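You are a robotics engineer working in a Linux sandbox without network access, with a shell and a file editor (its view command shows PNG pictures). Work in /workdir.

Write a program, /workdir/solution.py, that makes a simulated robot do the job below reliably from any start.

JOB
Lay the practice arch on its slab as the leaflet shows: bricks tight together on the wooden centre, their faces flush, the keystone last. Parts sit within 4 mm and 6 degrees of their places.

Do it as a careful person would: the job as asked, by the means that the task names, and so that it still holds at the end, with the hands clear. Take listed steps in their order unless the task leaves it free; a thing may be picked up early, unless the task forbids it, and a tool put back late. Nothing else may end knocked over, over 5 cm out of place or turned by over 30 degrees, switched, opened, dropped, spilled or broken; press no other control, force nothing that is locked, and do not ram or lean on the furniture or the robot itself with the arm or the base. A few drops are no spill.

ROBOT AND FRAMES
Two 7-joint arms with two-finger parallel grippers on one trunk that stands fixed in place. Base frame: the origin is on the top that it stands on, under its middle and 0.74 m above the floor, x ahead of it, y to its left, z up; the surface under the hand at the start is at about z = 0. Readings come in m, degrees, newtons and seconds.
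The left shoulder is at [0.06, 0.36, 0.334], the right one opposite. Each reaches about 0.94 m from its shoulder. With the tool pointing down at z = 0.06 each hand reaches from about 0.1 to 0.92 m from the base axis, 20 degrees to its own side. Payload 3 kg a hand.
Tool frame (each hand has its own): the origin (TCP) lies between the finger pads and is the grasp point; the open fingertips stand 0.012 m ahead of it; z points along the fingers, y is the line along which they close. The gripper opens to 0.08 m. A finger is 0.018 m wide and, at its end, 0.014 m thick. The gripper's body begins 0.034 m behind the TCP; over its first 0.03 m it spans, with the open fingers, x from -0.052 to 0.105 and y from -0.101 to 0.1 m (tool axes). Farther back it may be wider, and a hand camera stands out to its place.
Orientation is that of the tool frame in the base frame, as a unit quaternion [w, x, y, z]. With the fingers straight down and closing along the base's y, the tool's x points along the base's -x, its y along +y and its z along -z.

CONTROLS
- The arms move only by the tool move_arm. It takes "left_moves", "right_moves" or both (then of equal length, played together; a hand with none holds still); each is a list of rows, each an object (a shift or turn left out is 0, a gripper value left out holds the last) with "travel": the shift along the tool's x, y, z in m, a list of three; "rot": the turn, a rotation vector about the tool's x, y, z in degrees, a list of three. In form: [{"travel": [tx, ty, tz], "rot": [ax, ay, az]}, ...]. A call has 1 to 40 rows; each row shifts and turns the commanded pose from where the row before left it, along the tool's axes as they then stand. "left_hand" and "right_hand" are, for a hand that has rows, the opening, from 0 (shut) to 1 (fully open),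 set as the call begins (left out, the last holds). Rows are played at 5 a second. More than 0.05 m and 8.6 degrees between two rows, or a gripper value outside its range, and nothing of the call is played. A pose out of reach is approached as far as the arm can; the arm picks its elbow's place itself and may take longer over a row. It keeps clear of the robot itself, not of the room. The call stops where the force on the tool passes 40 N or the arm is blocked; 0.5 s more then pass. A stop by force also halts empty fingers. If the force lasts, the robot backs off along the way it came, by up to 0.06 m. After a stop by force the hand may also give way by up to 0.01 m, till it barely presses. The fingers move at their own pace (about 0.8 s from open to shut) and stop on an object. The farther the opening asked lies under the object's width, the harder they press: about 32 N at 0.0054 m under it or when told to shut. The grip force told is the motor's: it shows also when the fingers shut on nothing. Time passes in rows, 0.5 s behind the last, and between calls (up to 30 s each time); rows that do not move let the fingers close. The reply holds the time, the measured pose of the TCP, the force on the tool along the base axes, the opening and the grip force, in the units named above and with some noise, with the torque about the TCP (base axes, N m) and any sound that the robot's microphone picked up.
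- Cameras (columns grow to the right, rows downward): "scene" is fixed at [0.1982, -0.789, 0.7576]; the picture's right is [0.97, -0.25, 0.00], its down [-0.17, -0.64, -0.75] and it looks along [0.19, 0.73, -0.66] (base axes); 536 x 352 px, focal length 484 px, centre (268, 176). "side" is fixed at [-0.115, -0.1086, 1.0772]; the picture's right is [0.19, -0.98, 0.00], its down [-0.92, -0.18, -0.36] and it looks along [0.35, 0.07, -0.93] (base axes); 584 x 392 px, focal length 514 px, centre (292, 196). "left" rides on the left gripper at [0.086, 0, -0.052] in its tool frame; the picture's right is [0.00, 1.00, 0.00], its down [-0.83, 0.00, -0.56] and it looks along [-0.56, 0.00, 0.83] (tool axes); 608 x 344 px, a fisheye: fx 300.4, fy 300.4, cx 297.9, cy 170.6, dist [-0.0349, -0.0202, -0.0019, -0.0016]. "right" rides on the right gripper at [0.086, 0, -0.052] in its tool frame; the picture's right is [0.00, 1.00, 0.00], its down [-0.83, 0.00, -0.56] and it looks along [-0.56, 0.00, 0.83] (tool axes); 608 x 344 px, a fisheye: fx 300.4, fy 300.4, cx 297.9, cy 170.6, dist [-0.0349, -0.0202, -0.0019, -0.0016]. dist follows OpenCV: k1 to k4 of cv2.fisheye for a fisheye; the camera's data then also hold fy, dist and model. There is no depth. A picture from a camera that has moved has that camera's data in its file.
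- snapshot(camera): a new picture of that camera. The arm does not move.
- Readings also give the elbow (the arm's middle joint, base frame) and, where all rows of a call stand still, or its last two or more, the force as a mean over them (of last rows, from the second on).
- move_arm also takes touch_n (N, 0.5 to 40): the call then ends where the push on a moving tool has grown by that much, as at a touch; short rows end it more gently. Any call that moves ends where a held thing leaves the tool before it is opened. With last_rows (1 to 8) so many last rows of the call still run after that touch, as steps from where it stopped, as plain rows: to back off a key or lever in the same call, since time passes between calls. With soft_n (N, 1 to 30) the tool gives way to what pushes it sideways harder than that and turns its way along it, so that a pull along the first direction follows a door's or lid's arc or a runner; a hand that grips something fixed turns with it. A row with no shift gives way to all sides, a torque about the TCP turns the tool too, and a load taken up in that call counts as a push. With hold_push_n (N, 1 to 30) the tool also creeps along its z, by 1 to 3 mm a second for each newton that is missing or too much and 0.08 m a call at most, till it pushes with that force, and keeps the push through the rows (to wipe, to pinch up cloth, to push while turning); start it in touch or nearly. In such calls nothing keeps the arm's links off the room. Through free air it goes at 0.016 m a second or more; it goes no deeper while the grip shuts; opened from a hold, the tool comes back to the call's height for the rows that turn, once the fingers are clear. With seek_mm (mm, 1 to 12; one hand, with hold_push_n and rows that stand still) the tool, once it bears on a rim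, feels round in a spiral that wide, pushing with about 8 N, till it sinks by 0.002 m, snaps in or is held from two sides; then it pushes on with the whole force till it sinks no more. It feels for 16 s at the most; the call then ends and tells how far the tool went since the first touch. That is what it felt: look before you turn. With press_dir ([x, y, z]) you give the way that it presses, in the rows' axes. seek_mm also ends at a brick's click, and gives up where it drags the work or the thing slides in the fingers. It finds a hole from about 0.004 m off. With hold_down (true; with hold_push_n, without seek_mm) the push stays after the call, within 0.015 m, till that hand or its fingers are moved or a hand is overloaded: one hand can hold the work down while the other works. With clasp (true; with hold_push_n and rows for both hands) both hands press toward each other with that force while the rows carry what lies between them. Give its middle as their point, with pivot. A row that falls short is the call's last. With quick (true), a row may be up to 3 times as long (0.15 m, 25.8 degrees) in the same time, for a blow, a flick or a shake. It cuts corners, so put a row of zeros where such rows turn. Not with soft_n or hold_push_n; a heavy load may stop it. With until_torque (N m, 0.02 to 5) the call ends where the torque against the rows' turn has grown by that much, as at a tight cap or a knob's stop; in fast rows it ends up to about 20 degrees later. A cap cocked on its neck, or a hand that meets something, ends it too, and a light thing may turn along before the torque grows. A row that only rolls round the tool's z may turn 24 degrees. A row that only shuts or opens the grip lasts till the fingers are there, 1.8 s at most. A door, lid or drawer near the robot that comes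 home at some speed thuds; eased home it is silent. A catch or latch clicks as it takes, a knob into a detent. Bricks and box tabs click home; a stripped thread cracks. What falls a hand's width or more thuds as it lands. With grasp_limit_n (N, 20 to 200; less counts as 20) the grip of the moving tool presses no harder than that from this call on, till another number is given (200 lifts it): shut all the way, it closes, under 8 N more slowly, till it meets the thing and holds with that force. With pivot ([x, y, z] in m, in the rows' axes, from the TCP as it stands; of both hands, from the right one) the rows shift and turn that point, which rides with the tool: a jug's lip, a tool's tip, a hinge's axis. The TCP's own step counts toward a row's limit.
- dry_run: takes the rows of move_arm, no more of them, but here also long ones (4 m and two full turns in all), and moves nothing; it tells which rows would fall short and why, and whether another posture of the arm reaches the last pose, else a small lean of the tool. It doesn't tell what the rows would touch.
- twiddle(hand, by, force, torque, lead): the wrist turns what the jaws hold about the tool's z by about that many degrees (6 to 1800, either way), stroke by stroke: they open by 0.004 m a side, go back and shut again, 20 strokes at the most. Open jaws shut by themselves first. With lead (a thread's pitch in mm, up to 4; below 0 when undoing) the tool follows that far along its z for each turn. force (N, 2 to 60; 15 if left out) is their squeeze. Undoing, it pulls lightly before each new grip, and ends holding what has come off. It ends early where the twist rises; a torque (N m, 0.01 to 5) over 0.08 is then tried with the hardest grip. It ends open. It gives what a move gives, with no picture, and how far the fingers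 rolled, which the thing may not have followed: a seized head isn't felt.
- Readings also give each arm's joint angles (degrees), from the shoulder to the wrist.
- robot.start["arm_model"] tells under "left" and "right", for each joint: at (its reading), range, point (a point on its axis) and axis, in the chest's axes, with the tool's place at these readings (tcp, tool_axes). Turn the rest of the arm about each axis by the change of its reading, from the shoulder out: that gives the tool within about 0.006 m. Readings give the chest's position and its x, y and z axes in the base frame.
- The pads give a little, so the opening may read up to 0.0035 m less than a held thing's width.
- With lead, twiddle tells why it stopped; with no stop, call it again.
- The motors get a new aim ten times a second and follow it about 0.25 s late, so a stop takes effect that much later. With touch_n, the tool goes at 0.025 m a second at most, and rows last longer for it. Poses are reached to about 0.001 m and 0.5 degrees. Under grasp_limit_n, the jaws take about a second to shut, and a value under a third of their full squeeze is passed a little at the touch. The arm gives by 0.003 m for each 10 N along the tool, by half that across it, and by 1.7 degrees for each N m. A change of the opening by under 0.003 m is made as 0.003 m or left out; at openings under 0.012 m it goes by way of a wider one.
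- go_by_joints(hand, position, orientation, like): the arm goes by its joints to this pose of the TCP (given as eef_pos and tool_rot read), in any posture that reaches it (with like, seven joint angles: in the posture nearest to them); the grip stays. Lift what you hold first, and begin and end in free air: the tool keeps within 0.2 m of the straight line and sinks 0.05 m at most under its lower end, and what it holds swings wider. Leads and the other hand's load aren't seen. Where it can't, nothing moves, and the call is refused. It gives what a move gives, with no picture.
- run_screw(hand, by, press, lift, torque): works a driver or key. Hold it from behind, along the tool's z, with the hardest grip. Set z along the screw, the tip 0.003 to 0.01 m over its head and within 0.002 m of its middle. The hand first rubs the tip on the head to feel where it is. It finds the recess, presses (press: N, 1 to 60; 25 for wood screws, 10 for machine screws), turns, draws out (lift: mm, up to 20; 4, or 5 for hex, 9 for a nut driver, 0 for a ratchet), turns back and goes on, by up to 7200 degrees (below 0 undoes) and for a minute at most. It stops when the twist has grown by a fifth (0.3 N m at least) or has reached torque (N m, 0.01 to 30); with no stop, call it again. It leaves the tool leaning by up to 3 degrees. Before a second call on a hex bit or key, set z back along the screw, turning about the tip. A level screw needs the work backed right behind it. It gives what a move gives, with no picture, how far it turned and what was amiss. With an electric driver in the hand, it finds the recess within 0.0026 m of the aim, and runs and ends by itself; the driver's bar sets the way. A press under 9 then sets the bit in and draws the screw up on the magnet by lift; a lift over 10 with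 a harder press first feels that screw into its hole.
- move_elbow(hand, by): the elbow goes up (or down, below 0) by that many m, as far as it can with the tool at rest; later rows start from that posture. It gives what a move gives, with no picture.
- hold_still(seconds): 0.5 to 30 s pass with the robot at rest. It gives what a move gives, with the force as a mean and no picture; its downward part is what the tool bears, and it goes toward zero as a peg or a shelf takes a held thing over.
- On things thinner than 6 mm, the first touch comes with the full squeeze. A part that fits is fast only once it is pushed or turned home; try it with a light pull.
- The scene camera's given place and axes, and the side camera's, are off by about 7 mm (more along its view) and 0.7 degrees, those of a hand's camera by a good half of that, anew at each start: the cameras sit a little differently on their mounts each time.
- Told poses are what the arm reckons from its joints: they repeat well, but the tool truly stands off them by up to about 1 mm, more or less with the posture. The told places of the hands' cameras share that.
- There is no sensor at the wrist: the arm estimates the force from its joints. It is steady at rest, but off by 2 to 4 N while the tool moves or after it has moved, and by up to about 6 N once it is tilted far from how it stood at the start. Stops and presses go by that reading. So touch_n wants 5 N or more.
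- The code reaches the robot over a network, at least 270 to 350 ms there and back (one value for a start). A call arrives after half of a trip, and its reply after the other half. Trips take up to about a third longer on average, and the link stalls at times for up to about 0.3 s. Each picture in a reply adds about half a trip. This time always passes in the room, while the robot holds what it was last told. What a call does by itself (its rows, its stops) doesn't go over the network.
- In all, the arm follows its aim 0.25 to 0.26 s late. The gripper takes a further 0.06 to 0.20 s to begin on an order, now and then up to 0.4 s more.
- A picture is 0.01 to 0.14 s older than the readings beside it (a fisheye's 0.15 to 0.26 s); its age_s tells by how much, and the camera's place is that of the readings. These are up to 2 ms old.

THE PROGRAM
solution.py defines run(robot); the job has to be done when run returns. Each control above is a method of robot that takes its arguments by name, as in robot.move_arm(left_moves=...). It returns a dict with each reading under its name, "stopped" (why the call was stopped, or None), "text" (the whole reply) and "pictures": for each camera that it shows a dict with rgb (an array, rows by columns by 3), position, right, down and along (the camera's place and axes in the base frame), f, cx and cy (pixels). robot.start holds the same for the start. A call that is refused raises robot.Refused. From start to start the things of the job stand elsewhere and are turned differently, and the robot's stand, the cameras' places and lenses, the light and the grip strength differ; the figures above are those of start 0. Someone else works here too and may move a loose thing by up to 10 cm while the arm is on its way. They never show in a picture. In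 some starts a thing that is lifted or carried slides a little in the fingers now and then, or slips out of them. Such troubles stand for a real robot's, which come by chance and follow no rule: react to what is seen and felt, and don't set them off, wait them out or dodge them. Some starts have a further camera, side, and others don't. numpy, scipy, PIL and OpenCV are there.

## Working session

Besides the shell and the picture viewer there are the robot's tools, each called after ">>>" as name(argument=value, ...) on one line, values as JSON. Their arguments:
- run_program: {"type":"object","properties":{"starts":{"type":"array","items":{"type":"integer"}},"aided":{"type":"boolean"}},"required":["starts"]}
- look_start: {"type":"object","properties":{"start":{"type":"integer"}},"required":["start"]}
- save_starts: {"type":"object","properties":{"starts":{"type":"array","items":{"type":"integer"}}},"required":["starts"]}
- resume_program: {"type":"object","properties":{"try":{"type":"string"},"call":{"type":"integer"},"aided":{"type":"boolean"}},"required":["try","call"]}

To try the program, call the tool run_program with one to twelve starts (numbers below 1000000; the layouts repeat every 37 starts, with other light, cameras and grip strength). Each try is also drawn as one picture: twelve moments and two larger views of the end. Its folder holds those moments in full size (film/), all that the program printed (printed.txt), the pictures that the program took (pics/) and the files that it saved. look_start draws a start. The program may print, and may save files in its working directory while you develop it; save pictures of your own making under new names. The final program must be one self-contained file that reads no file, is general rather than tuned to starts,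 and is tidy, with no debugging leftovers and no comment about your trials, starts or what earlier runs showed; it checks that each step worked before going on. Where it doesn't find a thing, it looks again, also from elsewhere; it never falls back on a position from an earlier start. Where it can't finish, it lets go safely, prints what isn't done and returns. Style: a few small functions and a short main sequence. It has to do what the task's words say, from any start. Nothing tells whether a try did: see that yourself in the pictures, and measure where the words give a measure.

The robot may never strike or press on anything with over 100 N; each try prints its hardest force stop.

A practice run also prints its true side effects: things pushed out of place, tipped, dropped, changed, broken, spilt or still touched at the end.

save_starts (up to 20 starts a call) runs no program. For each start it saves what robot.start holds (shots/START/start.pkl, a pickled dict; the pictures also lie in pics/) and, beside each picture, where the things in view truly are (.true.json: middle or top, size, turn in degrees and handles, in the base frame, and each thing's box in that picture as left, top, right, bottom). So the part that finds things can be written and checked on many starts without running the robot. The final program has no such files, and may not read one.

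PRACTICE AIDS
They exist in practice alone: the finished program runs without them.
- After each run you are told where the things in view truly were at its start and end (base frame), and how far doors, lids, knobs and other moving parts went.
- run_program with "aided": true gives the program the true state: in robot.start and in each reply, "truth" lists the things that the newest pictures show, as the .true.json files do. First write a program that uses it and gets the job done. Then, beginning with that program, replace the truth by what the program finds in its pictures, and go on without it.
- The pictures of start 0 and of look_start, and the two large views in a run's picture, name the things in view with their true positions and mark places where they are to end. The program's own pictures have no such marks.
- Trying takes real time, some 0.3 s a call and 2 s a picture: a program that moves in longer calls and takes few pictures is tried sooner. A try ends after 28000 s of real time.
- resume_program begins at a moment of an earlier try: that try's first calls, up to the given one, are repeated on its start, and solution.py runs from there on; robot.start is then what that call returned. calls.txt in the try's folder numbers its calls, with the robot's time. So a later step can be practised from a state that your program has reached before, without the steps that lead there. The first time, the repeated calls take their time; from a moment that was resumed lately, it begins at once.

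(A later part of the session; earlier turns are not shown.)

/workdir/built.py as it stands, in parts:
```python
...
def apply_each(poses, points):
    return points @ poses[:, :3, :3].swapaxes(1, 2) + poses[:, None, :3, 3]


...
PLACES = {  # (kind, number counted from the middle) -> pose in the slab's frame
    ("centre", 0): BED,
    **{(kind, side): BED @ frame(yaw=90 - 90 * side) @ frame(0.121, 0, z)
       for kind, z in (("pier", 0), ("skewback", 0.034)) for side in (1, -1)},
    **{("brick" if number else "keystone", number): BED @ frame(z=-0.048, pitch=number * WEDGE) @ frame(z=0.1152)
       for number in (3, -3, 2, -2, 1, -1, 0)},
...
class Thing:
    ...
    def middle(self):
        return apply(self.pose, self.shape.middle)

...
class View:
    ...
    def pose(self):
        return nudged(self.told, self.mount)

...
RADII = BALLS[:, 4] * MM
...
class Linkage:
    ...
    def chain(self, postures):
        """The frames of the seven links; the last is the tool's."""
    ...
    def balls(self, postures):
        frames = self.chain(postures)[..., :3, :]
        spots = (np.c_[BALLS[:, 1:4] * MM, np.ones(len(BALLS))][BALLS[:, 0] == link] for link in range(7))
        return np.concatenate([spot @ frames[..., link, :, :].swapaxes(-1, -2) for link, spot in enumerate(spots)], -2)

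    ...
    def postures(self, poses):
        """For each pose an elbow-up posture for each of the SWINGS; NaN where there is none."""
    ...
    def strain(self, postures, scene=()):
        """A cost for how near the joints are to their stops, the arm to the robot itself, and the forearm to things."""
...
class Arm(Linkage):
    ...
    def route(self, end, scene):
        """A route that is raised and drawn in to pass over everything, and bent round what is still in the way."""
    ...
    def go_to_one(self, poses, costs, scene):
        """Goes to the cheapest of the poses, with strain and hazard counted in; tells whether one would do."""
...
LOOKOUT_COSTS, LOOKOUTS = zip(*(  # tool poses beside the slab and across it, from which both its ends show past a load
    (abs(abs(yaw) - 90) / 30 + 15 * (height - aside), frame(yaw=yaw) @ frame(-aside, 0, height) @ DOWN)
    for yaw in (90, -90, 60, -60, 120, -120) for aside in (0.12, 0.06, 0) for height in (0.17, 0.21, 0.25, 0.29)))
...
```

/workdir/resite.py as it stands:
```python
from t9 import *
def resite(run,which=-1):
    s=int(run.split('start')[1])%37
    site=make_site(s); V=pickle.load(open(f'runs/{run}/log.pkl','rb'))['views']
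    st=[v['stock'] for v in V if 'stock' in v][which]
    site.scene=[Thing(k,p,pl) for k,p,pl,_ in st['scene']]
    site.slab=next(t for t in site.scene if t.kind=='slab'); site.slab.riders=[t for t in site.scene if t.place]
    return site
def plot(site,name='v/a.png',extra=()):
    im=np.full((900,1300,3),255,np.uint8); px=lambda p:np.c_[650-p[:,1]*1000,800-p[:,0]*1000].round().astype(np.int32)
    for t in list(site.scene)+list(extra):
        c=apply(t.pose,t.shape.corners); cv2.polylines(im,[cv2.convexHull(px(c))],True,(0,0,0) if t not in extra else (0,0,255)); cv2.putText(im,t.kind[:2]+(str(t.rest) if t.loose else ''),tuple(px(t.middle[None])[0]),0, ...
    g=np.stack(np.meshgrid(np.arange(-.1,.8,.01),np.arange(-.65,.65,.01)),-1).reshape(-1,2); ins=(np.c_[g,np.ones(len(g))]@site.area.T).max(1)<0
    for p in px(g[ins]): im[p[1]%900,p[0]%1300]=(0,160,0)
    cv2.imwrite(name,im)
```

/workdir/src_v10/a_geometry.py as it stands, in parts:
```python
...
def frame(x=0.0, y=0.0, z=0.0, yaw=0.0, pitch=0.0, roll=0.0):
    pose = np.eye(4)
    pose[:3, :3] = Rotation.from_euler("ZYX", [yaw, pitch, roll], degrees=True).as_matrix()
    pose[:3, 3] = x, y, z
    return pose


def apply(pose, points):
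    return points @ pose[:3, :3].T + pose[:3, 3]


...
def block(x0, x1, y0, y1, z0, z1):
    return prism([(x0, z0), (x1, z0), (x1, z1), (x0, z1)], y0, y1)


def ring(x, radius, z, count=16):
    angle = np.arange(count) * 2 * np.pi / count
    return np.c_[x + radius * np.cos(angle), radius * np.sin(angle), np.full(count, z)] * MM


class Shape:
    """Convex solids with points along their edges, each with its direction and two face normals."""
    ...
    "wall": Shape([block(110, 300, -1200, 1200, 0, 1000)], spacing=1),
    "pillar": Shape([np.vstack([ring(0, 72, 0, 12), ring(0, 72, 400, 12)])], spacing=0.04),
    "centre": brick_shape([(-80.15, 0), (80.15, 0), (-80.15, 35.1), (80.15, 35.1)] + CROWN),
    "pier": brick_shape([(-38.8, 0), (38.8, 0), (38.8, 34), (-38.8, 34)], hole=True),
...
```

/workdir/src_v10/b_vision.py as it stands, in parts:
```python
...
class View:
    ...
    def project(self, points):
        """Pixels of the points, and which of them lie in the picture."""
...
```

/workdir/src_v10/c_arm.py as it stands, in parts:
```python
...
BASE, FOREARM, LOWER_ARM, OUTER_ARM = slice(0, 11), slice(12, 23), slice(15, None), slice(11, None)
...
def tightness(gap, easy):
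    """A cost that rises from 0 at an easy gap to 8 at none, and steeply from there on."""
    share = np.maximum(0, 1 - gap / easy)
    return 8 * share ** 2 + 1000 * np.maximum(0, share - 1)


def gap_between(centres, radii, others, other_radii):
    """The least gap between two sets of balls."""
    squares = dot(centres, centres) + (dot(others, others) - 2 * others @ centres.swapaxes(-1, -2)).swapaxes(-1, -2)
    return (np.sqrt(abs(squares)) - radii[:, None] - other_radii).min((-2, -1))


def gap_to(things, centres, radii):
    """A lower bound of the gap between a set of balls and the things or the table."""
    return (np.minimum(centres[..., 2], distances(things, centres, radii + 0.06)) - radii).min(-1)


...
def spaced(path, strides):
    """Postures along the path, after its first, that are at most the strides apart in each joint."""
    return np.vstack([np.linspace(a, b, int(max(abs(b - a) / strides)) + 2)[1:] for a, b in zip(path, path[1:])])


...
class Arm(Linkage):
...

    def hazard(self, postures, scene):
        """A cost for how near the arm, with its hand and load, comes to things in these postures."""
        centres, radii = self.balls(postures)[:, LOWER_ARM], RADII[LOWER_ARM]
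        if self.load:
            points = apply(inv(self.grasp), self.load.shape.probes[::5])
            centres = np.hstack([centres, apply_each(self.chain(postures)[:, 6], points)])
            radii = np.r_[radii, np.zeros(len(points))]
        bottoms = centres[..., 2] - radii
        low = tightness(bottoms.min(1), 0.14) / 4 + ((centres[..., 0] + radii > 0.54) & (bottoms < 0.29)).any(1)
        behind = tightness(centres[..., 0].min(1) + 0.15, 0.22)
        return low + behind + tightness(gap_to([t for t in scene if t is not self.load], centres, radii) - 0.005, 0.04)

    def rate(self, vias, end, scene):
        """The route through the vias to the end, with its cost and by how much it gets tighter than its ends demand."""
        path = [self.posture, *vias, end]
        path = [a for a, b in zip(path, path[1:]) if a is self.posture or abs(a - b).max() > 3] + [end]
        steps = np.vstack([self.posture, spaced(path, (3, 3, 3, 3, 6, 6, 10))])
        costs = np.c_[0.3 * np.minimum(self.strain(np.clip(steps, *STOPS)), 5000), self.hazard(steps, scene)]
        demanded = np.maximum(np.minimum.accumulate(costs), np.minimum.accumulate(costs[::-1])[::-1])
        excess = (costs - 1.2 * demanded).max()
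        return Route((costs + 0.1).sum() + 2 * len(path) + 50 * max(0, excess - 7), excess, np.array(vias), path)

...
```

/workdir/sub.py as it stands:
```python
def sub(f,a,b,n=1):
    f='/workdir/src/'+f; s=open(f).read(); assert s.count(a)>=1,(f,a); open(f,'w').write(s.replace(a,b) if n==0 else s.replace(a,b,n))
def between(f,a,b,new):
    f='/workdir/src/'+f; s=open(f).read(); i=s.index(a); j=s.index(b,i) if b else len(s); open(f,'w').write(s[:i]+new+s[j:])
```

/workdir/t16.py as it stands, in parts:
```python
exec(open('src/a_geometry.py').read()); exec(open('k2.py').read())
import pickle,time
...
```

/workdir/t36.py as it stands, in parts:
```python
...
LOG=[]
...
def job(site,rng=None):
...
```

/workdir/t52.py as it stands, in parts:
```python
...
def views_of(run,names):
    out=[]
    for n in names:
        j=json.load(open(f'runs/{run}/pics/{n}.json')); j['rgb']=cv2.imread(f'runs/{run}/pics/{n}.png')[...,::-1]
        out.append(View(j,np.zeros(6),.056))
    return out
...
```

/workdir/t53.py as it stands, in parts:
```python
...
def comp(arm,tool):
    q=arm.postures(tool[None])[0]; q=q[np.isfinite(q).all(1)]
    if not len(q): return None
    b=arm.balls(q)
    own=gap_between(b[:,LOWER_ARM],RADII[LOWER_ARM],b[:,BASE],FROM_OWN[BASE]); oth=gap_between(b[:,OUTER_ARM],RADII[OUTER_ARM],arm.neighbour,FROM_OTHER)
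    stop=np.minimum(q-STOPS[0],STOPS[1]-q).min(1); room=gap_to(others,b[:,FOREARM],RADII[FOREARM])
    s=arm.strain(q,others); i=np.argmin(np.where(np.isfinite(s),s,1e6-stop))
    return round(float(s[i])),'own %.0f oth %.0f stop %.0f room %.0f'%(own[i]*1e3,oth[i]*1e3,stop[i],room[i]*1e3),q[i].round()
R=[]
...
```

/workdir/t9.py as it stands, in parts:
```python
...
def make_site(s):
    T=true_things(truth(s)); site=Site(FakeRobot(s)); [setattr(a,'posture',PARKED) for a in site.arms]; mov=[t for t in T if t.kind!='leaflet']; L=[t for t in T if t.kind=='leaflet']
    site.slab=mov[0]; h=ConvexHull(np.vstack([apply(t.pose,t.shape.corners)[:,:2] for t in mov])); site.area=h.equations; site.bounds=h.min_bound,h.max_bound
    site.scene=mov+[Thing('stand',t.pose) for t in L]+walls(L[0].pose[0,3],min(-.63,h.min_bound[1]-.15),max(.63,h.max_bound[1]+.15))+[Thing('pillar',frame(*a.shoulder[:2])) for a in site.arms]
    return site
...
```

```bash
cd /workdir; export OMP_NUM_THREADS=1; sed -i 's/return round(float(s\[i\]))/return round(min(1e5,float(s[i])))/' t53.py; time python t53.py
```

```text
8
1475 right hand 0 own 190 oth -34 stop 41 room -1 [ 46.  56.  38.  96. -52.  39. -52.] [0.182, 0.308, 0.024] z [ 0.03  0.11 -0.99] x [ 0.95 -0.3   0.  ]
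1475 right hand 0 own 190 oth -34 stop 41 room -1 [ 46.  56.  38.  96. -52.  39. -52.] [0.182, 0.308, 0.024] z [ 0.03  0.11 -0.99] x [ 0.95 -0.3   0.  ]
1965 right hand 1 own 190 oth -42 stop 41 room -7 [ 46.  56.  38.  96. -52.  39. -51.] [0.174, 0.311, 0.024] z [ 0.03  0.11 -0.99] x [ 0.95 -0.3   0.  ]
1965 right hand 1 own 190 oth -42 stop 41 room -7 [ 46.  56.  38.  96. -52.  39. -51.] [0.174, 0.311, 0.024] z [ 0.03  0.11 -0.99] x [ 0.95 -0.3   0.  ]
100000 left hand 1 own -51 oth 296 stop -19 room -50 [  84.   39.  -52.  190.  -38.  -41. -129.] [0.174, 0.311, 0.024] z [ 0.03  0.11 -0.99] x [ 0.95 -0.3   0.  ]
100000 left hand 0 own -47 oth 310 stop -16 room -45 [  83.   37.  -54.  189.  -39.  -38. -130.] [0.182, 0.308, 0.024] z [ 0.03  0.11 -0.99] x [ 0.95 -0.3   0.  ]
100000 left hand 0 own -47 oth 310 stop -16 room -45 [  83.   37.  -54.  189.  -39.  -38. -130.] [0.182, 0.308, 0.024] z [ 0.03  0.11 -0.99] x [ 0.95 -0.3   0.  ]
100000 left hand 1 own -51 oth 296 stop -19 room -50 [  84.   39.  -52.  190.  -38.  -41. -129.] [0.174, 0.311, 0.024] z [ 0.03  0.11 -0.99] x [ 0.95 -0.3   0.  ]
free tool poses at push start points
from -y 166 15
    (0, 'right', 260, 15, 220) [ 0.04  0.25 -0.97] [ 0.5  -0.84 -0.2 ] own 167 oth 29 stop 33 room 56
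    (0, 'right', 260, 15, 240) [ 0.04  0.25 -0.97] [ 0.77 -0.63 -0.13] own 167 oth 29 stop 33 room 56
    (0, 'right', 280, 15, 220) [-0.04  0.25 -0.97] [ 0.76 -0.62 -0.2 ] own 168 oth 36 stop 35 room 45
    (0, 'right', 300, 15, 200) [-0.13  0.22 -0.97] [ 0.75 -0.62 -0.24] own 167 oth 39 stop 35 room 43
from -y, contact 45 6
    (0, 'right', 300, 15, 200) [-0.13  0.22 -0.97] [ 0.75 -0.62 -0.24] own 173 oth 28 stop 38 room 39
    (1, 'right', 280, 15, 220) [-0.04  0.25 -0.97] [ 0.76 -0.62 -0.2 ] own 171 oth 24 stop 34 room 52
    (2, 'right', 260, 15, 220) [ 0.04  0.25 -0.97] [ 0.5  -0.84 -0.2 ] own 173 oth 16 stop 36 room 50
    (2, 'right', 260, 15, 240) [ 0.04  0.25 -0.97] [ 0.77 -0.63 -0.13] own 173 oth 16 stop 36 room 50
end +y 2 0
    (590, 'right', 320, 15, 60) [-0.2   0.17 -0.97] [-0.93 -0.35  0.13] own 188 oth -17 stop 48 room 22
    (655, 'right', 340, 15, 40) [-0.24  0.09 -0.97] [-0.92 -0.35  0.2 ] own 192 oth -19 stop 46 room 19
from +y 7 1
    (10, 'left', 20, 30, 160) [-0.47 -0.17 -0.87] [ 0.88 -0.04 -0.47] own 28 oth 545 stop 2 room 21
    (100, 'right', 0, 15, 180) [-0.26  0.   -0.97] [ 0.97 -0.   -0.26] own 205 oth -3 stop 20 room 26
    (349, 'right', 20, 15, 160) [-0.24 -0.09 -0.97] [ 0.97 -0.01 -0.24] own 206 oth -10 stop 13 room 17
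    (349, 'right', 20, 15, 180) [-0.24 -0.09 -0.97] [ 0.91  0.33 -0.26] own 206 oth -10 stop 13 room 17
+y contact 5 0
    (668, 'right', 40, 15, 160) [-0.2  -0.17 -0.97] [ 0.92  0.32 -0.24] own 206 oth -18 stop 18 room 7
    (867, 'right', 340, 15, 140) [-0.24  0.09 -0.97] [ 0.48 -0.86 -0.2 ] own 200 oth -25 stop 37 room 20
    (886, 'right', 260, 15, 300) [ 0.04  0.25 -0.97] [0.94 0.33 0.13] own 194 oth -25 stop 40 room 7
    (916, 'right', 320, 15, 340) [-0.2   0.17 -0.97] [-0.48  0.85  0.24] own 199 oth -26 stop 1 room 9
real	0m9.932s
user	0m9.847s
sys	0m0.080s
```

```bash
cd /workdir; export OMP_NUM_THREADS=1; python - <<'E'
import cv2,numpy as np
d='runs/031_start170/pics/'
ims=[cv2.imread(d+n+'.png') for n in ['409_left','412_left','417_left','426_left','430_left','439_left']]
cv2.imwrite('v/a.png',np.vstack([np.hstack(ims[i:i+2]) for i in (0,2,4)]))
ims=[cv2.imread(d+n+'.png') for n in ['550_right','553_right','558_right','565_right','588_right','611_right']]
cv2.imwrite('v/b.png',np.vstack([np.hstack(ims[i:i+2]) for i in (0,2,4)]))
E
sed -n 360,380p runs/031_start170/calls.txt; cat runs/031_start170/pics/417_left.json; ls runs/031_start170 runs/031_start170/film
```

```text
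360 670.8 s go_by_joints
361 672.2 s hold_still
362 672.6 s snapshot
363 676.3 s move_arm
364 677.7 s hold_still
365 678.0 s snapshot
366 680.7 s move_arm
367 682.4 s move_arm
368 683.4 s move_arm
369 684.8 s hold_still
370 685.1 s snapshot
371 688.1 s go_by_joints
372 689.5 s move_arm
373 690.9 s go_by_joints
374 693.7 s go_by_joints
375 696.3 s go_by_joints
376 697.8 s go_by_joints
377 699.1 s hold_still
378 699.5 s snapshot
379 701.0 s go_by_joints
380 703.3 s go_by_joints
{"position": [-0.0003, 0.2351, 0.1194], "right": [0.9166, 0.386, -0.1043], "down": [0.3754, -0.9206, -0.1079], "along": [-0.1376, 0.0597, -0.9886], "f": 300.4, "cx": 297.9, "cy": 170.6, "fy": 300.4, "dist": [-0.0349, -0.0202, -0.0019, -0.0016], "model": "fisheye", "age_s": 0.195}runs/031_start170:
calls.txt
film
film.png
pics
printed.txt
solution.py

runs/031_start170/film:
00_0s.png
01_47s.png
02_120s.png
03_214s.png
04_334s.png
05_519s.png
06_775s.png
07_991s.png
08_1246s.png
09_1621s.png
10_1996s.png
11_2376s.png
```

View /workdir/v/a.png

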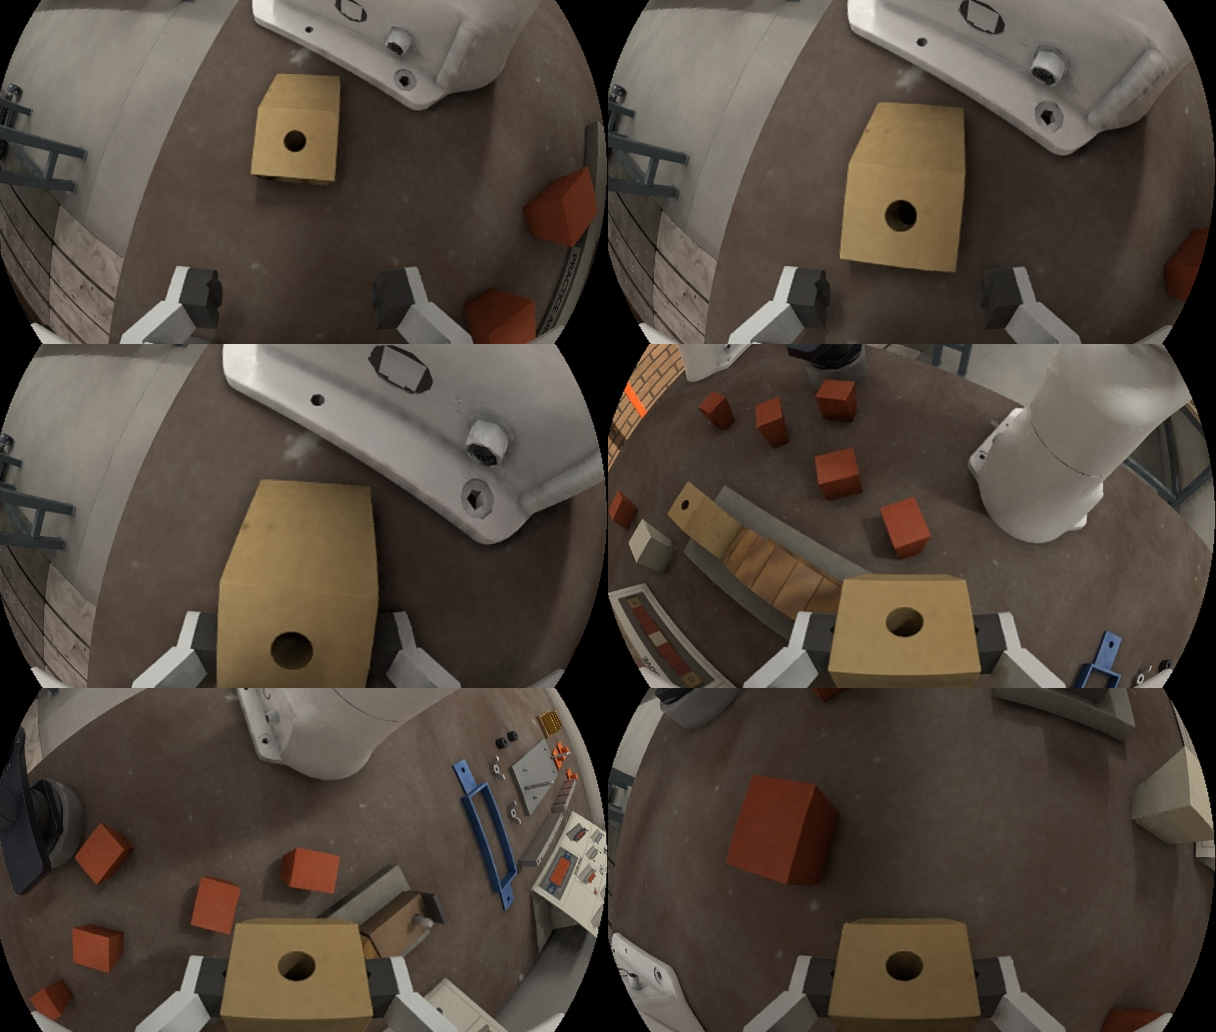

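View /workdir/v/b.png

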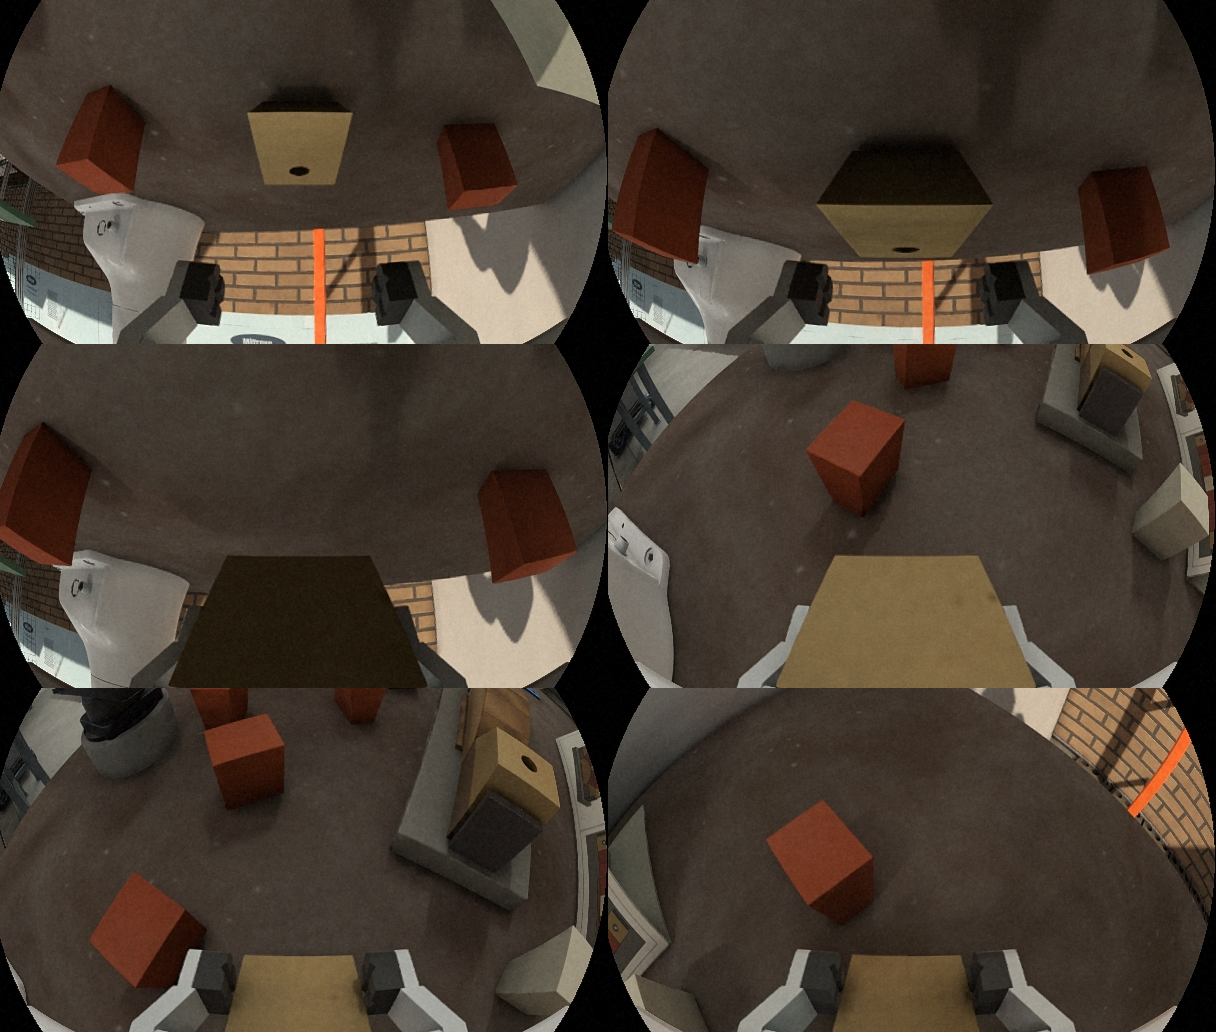

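```bash
cd /workdir; export OMP_NUM_THREADS=1; cat > t54.py <<'E'
from t52 import *
V=views_of('031_start170',['409_left','426_left','430_left','1044_left','1048_left','1052_left'])
def wire(im,v,a,b,c):
    P=np.linspace(a,b,20); u,ok=v.project(P)
    for i in range(19):
        if ok[i] and ok[i+1]: cv2.line(im,tuple(u[i].round().astype(int)),tuple(u[i+1].round().astype(int)),c,1)
ims=[]
for v in V:
    im=np.ascontiguousarray(v.lens['rgb'][...,::-1])
    for x in np.arange(-.15,.2,.05): wire(im,v,(x,.2,0),(x,.5,0),(0,255,255) if abs(x)<1e-6 else (255,255,0))
    for y in np.arange(.2,.51,.05): wire(im,v,(-.15,y,0),(.15,y,0),(0,255,255) if abs(y-.3)<1e-6 else (255,255,0))
    r=apply(frame(.06,.36),ring(0,72,0,24))
    for a,b in zip(r,np.roll(r,1,0)): wire(im,v,a,b,(0,0,255))
    ims.append(im)
cv2.imwrite('v/a.png',np.vstack([np.hstack(ims[i:i+2]) for i in (0,2,4)]))
E
python t54.py
cat > solution.py <<'E'
def run(robot):
    print({k: v for k, v in robot.start.items() if k not in ("pictures", "arm_model", "truth")})
E
```

```text
(no output)
```

View /workdir/v/a.png

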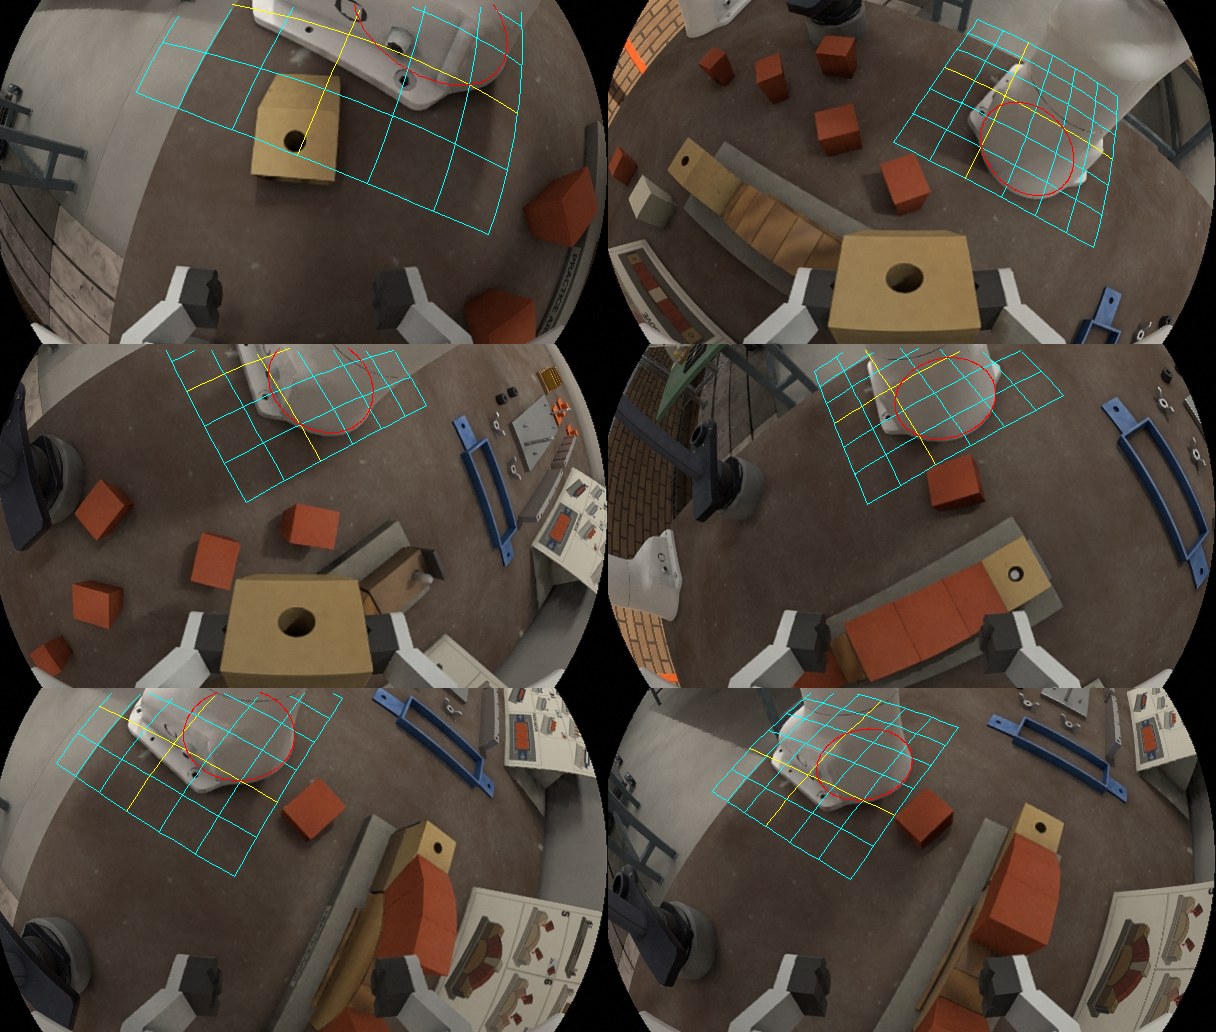

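>>> resume_program(try="031_start170", call=371)

```text
start 170: the program ran to its end; ended at 690 s after 0 calls; force stops 0; side effects: arch skew0 is still touched; picture: runs/032_start170/film.png
truly, at the start (base frame, m): arch slab middle [0.314, 0.178, 0.045], turned -88.0 degrees; arch centre middle [0.427, 0.117, 0.034], turned -90.0 degrees; pier brick middle [0.259, 0.454, 0.017], turned 92.0 degrees; skewback middle [-0.005, 0.225, 0.019], turned -72.0 degrees; pier brick middle [0.308, -0.088, 0.017], turned 134.0 degrees; skewback middle [0.267, -0.208, 0.019], turned -98.0 degrees; arch brick middle [0.097, 0.17, 0.028], turned 34.0 degrees; arch brick middle [0.18, 0.144, 0.028], turned 45.0 degrees; arch brick middle [0.2, 0.244, 0.028], turned 140.0 degrees; arch brick middle [0.426, -0.2, 0.028], turned 90.0 degrees; arch brick middle [0.079, 0.066, 0.028], turned -163.0 degrees; arch brick middle [0.178, -0.127, 0.028], turned 0.0 degrees; keystone middle [0.408, -0.044, 0.036], turned -97.0 degrees; leaflet middle [0.567, 0.152, 0.133], turned -89.0 degrees; filling collar middle [0.327, 0.56, 0.01], turned 0.0 degrees; wing nut middle [0.322, 0.655, 0.012], turned -10.0 degrees
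truly, at the end (base frame, m): arch slab middle [0.314, 0.178, 0.045], turned -88.0 degrees; arch centre middle [0.315, 0.177, 0.061], turned -88.0 degrees; pier brick middle [0.309, 0.299, 0.044], turned 91.0 degrees; skewback middle [0.208, 0.297, 0.417], turned -63.0 degrees; pier brick middle [0.319, 0.057, 0.044], turned -88.0 degrees; skewback middle [0.319, 0.057, 0.08], turned -88.0 degrees; arch brick middle [0.154, 0.002, 0.028], turned 141.0 degrees; arch brick middle [0.18, 0.144, 0.028], turned 45.0 degrees; arch brick middle [0.2, 0.244, 0.028], turned 140.0 degrees; arch brick middle [0.426, -0.2, 0.028], turned 90.0 degrees; arch brick middle [0.079, 0.066, 0.028], turned -163.0 degrees; arch brick middle [0.178, -0.127, 0.028], turned 0.0 degrees; keystone middle [0.408, -0.044, 0.036], turned -97.0 degrees
{'stopped': None, 'text': 'time: 690.0\nleft_eef_pos: [0.2106, 0.296, 0.4528]\nleft_tool_rot: [-0.506, 0.47, 0.649, 0.32]\nleft_wrist_force: [-0.7, -6.2, -0.9]\nleft_moment: [0.16, -0.28, -0.14]\nleft_width: 0.046\nleft_grasp_force: 42.3\nleft_joint angles: [-49.9, 71.4, 117.9, 136.2, 4.3, 153.5, 62.2]\nleft_elbow: [0.3011, 0.5331, 0.471]\nright_eef_pos: [0.4764, -0.5489, 0.3879]\nright_tool_rot: [-0.075, -0.329, 0.939, 0.06]\nright_wrist_force: [-1.5, 0.4, -1.3]\nright_moment: [-0.11, -0.24, -0.01]\nright_width: 0.0503\nright_grasp_force: 0.0\nright_joint angles: [42.6, -23.1, -58.5, 120.0, -18.2, 84.4, -46.8]\nright_elbow: [0.0449, -0.469, 0.6419]\nthe left upper arm leant on something, up to 24 N\nchest position: [0.0001, -0.0, 0.3339]\nchest axes: [[1.0, 0.0, 0.0], [0.0, 1.0, 0.0], [0.0, 0.0, 1.0]]', 'time': 690.0, 'left_eef_pos': [0.2106, 0.296, 0.4528], 'left_tool_rot': [-0.506, 0.47, 0.649, 0.32], 'left_wrist_force': [-0.7, -6.2, -0.9], 'left_moment':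 [0.16, -0.28, -0.14], 'left_width': 0.046, 'left_grasp_force': 42.3, 'left_joint angles': [-49.9, 71.4, 117.9, 136.2, 4.3, 153.5, 62.2], 'left_elbow': [0.3011, 0.5331, 0.471], 'right_eef_pos': [0.4764, -0.5489, 0.3879], 'right_tool_rot': [-0.075, -0.329, 0.939, 0.06], 'right_wrist_force': [-1.5, 0.4, -1.3], 'right_moment': [-0.11, -0.24, -0.01], 'right_width': 0.0503, 'right_grasp_force': 0.0, 'right_joint angles': [42.6, -23.1, -58.5, 120.0, -18.2, 84.4, -46.8], 'right_elbow': [0.0449, -0.469, 0.6419], 'the left upper arm leant on something, up to 24 N': '', 'chest position': [0.0001, -0.0, 0.3339], 'chest axes': [[1.0, 0.0, 0.0], [0.0, 1.0, 0.0], [0.0, 0.0, 1.0]]}
```

```bash
cd /workdir; cp final_v10.py solution.py; md5sum solution.py
```

```text
b76131f346c78502511a2fa6b3105a7f  solution.py
```

```bash
cd /workdir; export OMP_NUM_THREADS=1; cat > t55.py <<'E'
from t52 import *
import built
site=make_site(22); arm=site.arms[0]
v=views_of('031_start170',['417_left'])[0]
part=min((t for t in site.scene if t.kind=='skewback'),key=lambda t:t.middle[0])
for t in site.scene:
    if t.kind in('centre','pier') or (t.kind=='skewback' and t is not part): t.pose=frame(.314,.178,0,-88)@PLACES[(t.kind,0 if t.kind=='centre' else 1)]
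part.pose=frame(z=.05)@part.pose
arm.load,arm.grasp=part,inv(part.pose)@v.tool
print('grasp',arm.grasp.round(3))
Q=arm.postures(v.tool[None])[0]; S=arm.strain(Q,[t for t in site.scene if t is not part]); print(np.c_[S,Q].round())
def own_gap(q):
    pts=apply_each(arm.chain(q)[:,6],apply(inv(arm.grasp),part.shape.probes[::3]))
    b=arm.balls(q)[:,:15]; d=(norm(pts[:,:,None]-b[:,None],axis=-1)-RADII[:15]); return d.min((1,2)),d.min(1).argmin(1)
def travel(self,end,scene):
    r=self.route(end,scene); print('excess',round(r.excess,1)); 
    for a,b in zip(r.path,r.path[1:]):
        q=np.linspace(a,b,30); g,k=own_gap(q); print('  ',b.round(),self.chain(b)[6][:3,3].round(2),'load gap %.0f ball %d'%(g.min()*1000,k[g.argmin()]))
Arm.travel=travel
for i in np.argsort(S)[:2]:
    arm.posture=Q[i]; arm.pose=v.tool; print('from',Q[i].round())
    for k in range(2): arm.go_to_one(site.slab.pose@LOOKOUTS,LOOKOUT_COSTS,site.scene)
    end=np.array([-49.9, 71.4, 117.9, 136.2, 4.3, 153.5, 62.2]); q=np.linspace(Q[i],end,30); g,k=own_gap(q); print('direct to reported',(g*1000).round(),k)
print(arm.chain(end)[6].round(2))
E
python t55.py
```

```text
grasp [[-0.77 -0.08 -0.64  0.03]
 [ 0.    0.99 -0.13  0.  ]
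 [ 0.64 -0.1  -0.76 -0.03]
 [ 0.    0.    0.    1.  ]]
[[  9.  32.  21.  49. 171.   0.  33.  15.]
 [  9.  24.  25.  52. 171. -12.  33.  23.]
 [  9.  43.  17.  43. 171.  12.  33.   7.]
 [  8.  15.  31.  54. 170. -26.  36.  33.]
 [  8.  66.  13.  26. 170.  26.  36.  -3.]
 [  7.   5.  40.  57. 169. -44.  42.  45.]
 [  8. 117.  13. -17. 169.  44.  42. -15.]
 [  5. -11.  63.  60. 166. -66.  63.  60.]
 [ inf 169.  32. -60. 166.  66.  63. -30.]
 [ inf  nan  nan  nan 162.  nan  nan  75.]
 [ inf  nan  nan  nan 162.  nan  nan -45.]]
from [-11.  63.  60. 166. -66.  63.  60.]
excess 4.1
   [-58.  84. 109. 171. -16.  98.  56.] [0.03 0.22 0.27] load gap 28 ball 0
   [ 13.  23.  52. 133. -13.  71.  42.] [0.21 0.01 0.12] load gap 34 ball 6
   [ 10. -32.   6. 141.  34.  64. -50.] [0.43 0.17 0.42] load gap 248 ball 1
   [ 69. -26. -45. 142.  35.  57. -60.] [0.42 0.1  0.36] load gap 286 ball 7
   [  66.  -18.  -52.  159.  -25.   35. -112.] [0.42 0.24 0.17] load gap 271 ball 7
excess 6.2
   [-54.  77. 117. 168. -22.  94.  58.] [0.05 0.19 0.25] load gap 28 ball 0
   [  6.  26.  52. 145.  -6.  75.  61.] [0.14 0.12 0.1 ] load gap 37 ball 4
   [  18.  -22.   13.  107.    1.   58. -112.] [0.5  0.07 0.66] load gap 149 ball 1
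   [  47.  -38.  -12.  120.  -15.   58. -112.] [0.46 0.15 0.66] load gap 386 ball 14
   [  66.  -18.  -52.  159.  -25.   35. -112.] [0.42 0.24 0.17] load gap 278 ball 7
direct to reported [ 28.  28.  31.  34.  39.  43.  45.  49.  54.  61.  63.  65.  63.  53.  45.  39.  35.  23.  14.   8.   6.   8.  15.  26.  40.  54.  68.  80.  92. 104.] [0 0 0 0 0 1 1 1 1 1 2 3 3 4 4 4 5 5 5 5 5 5 5 5 5 5 5 5 5 5]
from [  5.  40.  57. 169. -44.  42.  45.]
excess 6.3
   [-33.  43. 100. 173. -30.  62.  42.] [0.02 0.19 0.12] load gap 28 ball 0
   [ 60. -10.   0. 130.   0.  60.  42.] [ 0.3  -0.06  0.33] load gap 50 ball 1
   [  13.  -10.    0.  130.    0.   60. -112.] [0.54 0.25 0.33] load gap 363 ball 6
   [  66.  -18.  -52.  159.  -25.   35. -112.] [0.42 0.24 0.17] load gap 278 ball 7
excess 6.3
   [-33.  43. 100. 173. -30.  62.  42.] [0.02 0.19 0.12] load gap 28 ball 0
   [ 60. -10.   0. 130.   0.  60.  42.] [ 0.3  -0.06  0.33] load gap 50 ball 1
   [  13.  -10.    0.  130.    0.   60. -112.] [0.54 0.25 0.33] load gap 363 ball 6
   [  66.  -18.  -52.  159.  -25.   35. -112.] [0.42 0.24 0.17] load gap 278 ball 7
direct to reported [ 28.  30.  34.  39.  44.  49.  52.  56.  62.  68.  70.  72.  68.  59.  51.  45.  39.  27.  18.  13.  12.  17.  26.  36.  48.  59.  71.  82.  93. 104.] [0 0 0 0 0 1 1 1 1 1 2 3 4 4 4 4 5 5 5 5 5 5 5 5 5 5 5 5 5 5]
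[[-0.04  0.93 -0.36  0.21]
 [ 0.28  0.35  0.89  0.3 ]
 [ 0.96 -0.06 -0.28  0.45]
 [ 0.    0.    0.    1.  ]]
```

```bash
cd /workdir; export OMP_NUM_THREADS=1; python - <<'E'
from sub import *
between('c_arm.py','    def hazard(self, postures, scene):','    def rate(self','''    def hazard(self, postures, scene):
        """A cost for how near the arm and its load come to things in these postures, and the load to the robot."""
        balls = self.balls(postures)
        centres, radii, gaps = balls[:, LOWER_ARM], RADII[LOWER_ARM], []
        if self.load:
            points = apply_each(self.chain(postures)[:, 6] @ inv(self.grasp), self.load.shape.probes[::5])
            sizes = np.zeros(points.shape[1])
            centres, radii = np.hstack([centres, points]), np.r_[radii, sizes]
            gaps = [gap_between(points, sizes, balls[:, BASE], RADII[BASE]),
                    gap_between(points, sizes, self.neighbour, RADII), norm(points[..., :2], axis=-1).min(1) - 0.035]
        gap = np.min([gap_to([t for t in scene if t is not self.load], centres, radii), *gaps], axis=0)
        bottoms = centres[..., 2] - radii
        low = tightness(bottoms.min(1), 0.14) / 4 + ((centres[..., 0] + radii > 0.54) & (bottoms < 0.29)).any(1)
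        behind = tightness(centres[..., 0].min(1) + 0.15, 0.22)
        return low + behind + tightness(gap - 0.005, 0.04)

''')
sub('a_geometry.py','''    "pillar": Shape([np.vstack([ring(0, 72, 0, 12), ring(0, 72, 400, 12)])], spacing=0.04),
''','''    "pillar": Shape([np.vstack([ring(0, 72, 0, 12), ring(0, 72, 400, 12)]),
                     np.vstack([block(-150, 25, -88, 88, 0, 12), block(-110, 0, -40, 40, 12, 130)])], spacing=0.04),
''')
E
grep -n "pillar" src/*.py
cat > t56.py <<'E'
from t36 import *
import t36
def own_gap(arm,q):
    pts=apply_each(arm.chain(q)[:,6]@inv(arm.grasp),arm.load.shape.probes[::3]); z=np.zeros(pts.shape[1])
    return np.min([gap_between(pts,z,arm.balls(q)[:,BASE],RADII[BASE]),gap_between(pts,z,arm.neighbour,RADII),norm(pts[...,:2],axis=-1).min(1)-.035],axis=0)
G=[]
_r=Arm.route
def route(self,end,scene):
    r=_r(self,end,scene)
    if self.load:
        g=own_gap(self,np.vstack([self.posture,spaced(r.path,3)])); G.append((g.min(),min(g[0],g[-1])))
    return r
Arm.route=route
seed=int(sys.argv[1])
for s in map(int,sys.argv[2:]):
    rng=np.random.default_rng(seed*100+s)
    site=make_site(s)
    for t in site.scene:
        if t.kind in ('wall','pillar'): continue
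        d=rng.normal(0,1,4)*[.0015,.0015,.0005,1.2]*([3,3,1,1] if t.kind=='stand' else 1)
        t.pose=t.pose@frame(*d[:3],d[3])
    t0=time.time(); LOG.clear(); G.clear()
    out=job(site)
    print(s,round(time.time()-t0),' '.join(o for o in out if len(o)>4 or int(o[2:])>12),'| exc %.0f'%max(l[0] for l in LOG),'gap %.0f (end %.0f)'%tuple(1000*np.array(min(G))),flush=True)
E
python -c "import dev"; (timeout 570 python t56.py 2 $(seq 0 2 36) > o1.txt 2>&1 &) ; timeout 570 python t56.py 2 $(seq 1 2 35) > o2.txt 2>&1; sleep 5; cat o1.txt o2.txt | sort -n
```

```text
src/a_geometry.py:167:    "pillar": Shape([np.vstack([ring(0, 72, 0, 12), ring(0, 72, 400, 12)]),
src/e_job.py:25:        self.scene = walls(0.57, -0.63, 0.63) + [Thing("pillar", frame(*arm.shoulder[:2])) for arm in self.arms]
0 31 cR4s8 [bL3 x r0>0] | exc 5 gap 23 (end 23)
1 20 sL3s8 | exc 1 gap 56 (end 56)
2 62 pR9s8 [PUSH pL5 [-0.05  0.06]] pL15s8 [PUSH sR5 [-0.08 -0.11]] sR5s8 [kR14s15 x r0>0] kL11s8t41 | exc 1 gap 57 (end 79)
3 30 bR15s8t49 [bL13s8 y r0>0] | exc 7 gap 56 (end 56)
4 30 pR15s8 [bR7t50 x r0>0] | exc 6 gap 25 (end 25)
5 47 cL4s8 pL18s25 [bL1 y r0>0] [kL1 y r0>0] [sR19s15t52 y r0>0] | exc 1 gap 30 (end 42)
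6 35 cL5s8 pL14s8 bR9s8 [bL4 x r0>0] bL17s25 | exc 1 gap 40 (end 40)
7 23 sL10t40 | exc 1 gap 46 (end 49)
8 32 pL14 [sR13s8t41 y r0>0] sL11s15 [bR2 x r0>0] | exc 3 gap 42 (end 77)
9 20 pL11s8 bR4s8 | exc 4 gap 69 (end 69)
10 23 sL8s15 bR15s15 | exc 2 gap 41 (end 45)
11 24 pL16 bR5s15 | exc 3 gap 54 (end 54)
12 38 cL3s8 pR19s25 sR14s15 | exc 1 gap 72 (end 72)
13 22 pR14 bR11t64 bR6t40 bL10s8 bR19s15 | exc 2 gap 53 (end 70)
14 27 sR6s15 bL5s15 [bL3 x r0>0] | exc 3 gap 39 (end 39)
15 24 bL12s15 | exc 1 gap 54 (end 54)
16 29 [sR2 y r0>0] [pL16s8t50 y r0>0] sR10s15 bR5s8 bR13s15 kR7s8 | exc 1 gap 60 (end 60)
17 38 cR5s8 [sR29s35 y r0>0] bL10t40 bR11s15 | exc 6 gap 23 (end 23)
18 29 cL7s8 pR12s15 sR7s8 | exc 2 gap 54 (end 101)
19 37 cR5s8 [bR3 x r0>0] | exc 2 gap 37 (end 37)
20 44 cL4s8 [pR7s8 y r0>0] pR17s15 [sR12s8t41 y r0>0] bL7s8 bL12s15 kL10s15 | exc 5 gap 38 (end 38)
21 27 [pL14t40 y r0>0] | exc 1 gap 39 (end 39)
22 35 cR4s8 pL15s8 [pL7t40 y r0>0] pR12s15 [bR3 x r0>0] [sL15s8t41 y r0>0] sL17t56 bR10s8 | exc 6 gap 20 (end 43)
23 40 [cR12t50 y r0>0] [bR2 x r0>0] [bL13 x r0>0] bR9t40 | exc 5 gap 49 (end 106)
24 19 sL11s15 | exc 2 gap 56 (end 56)
25 32 cL6s8 pL10s8 pR13s8 sR7s8 bR7t40 [bL2 x r0>0] kL17s25 | exc 4 gap 68 (end 68)
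26 28 bL14s15 | exc 7 gap 47 (end 47)
27 24 cL7s8 sR9t48 bR17s15t40 bL12s15 [bL4 x r0>0] kR8t40 | exc 3 gap 24 (end 35)
28 30 pL9s8 | exc 1 gap 69 (end 69)
29 25 pL14s15 pL17s15 [bR2 x r0>0] bR14s15 | exc 1 gap 64 (end 64)
30 29 cR3s8 bR16s15 | exc 2 gap 48 (end 58)
31 25 bL5s15 bL14s15 | exc 1 gap 86 (end 87)
33 42 cL5s8 bL9s8 [bR3 x r0>0] [bL1 x r0>0] | exc 6 gap 32 (end 38)
35 36 cR6s8 pL9s8 pR17s15 bL10s8 [bR2 x r0>0] bR11s15 kL7s8 | exc 4 gap 40 (end 84)
```

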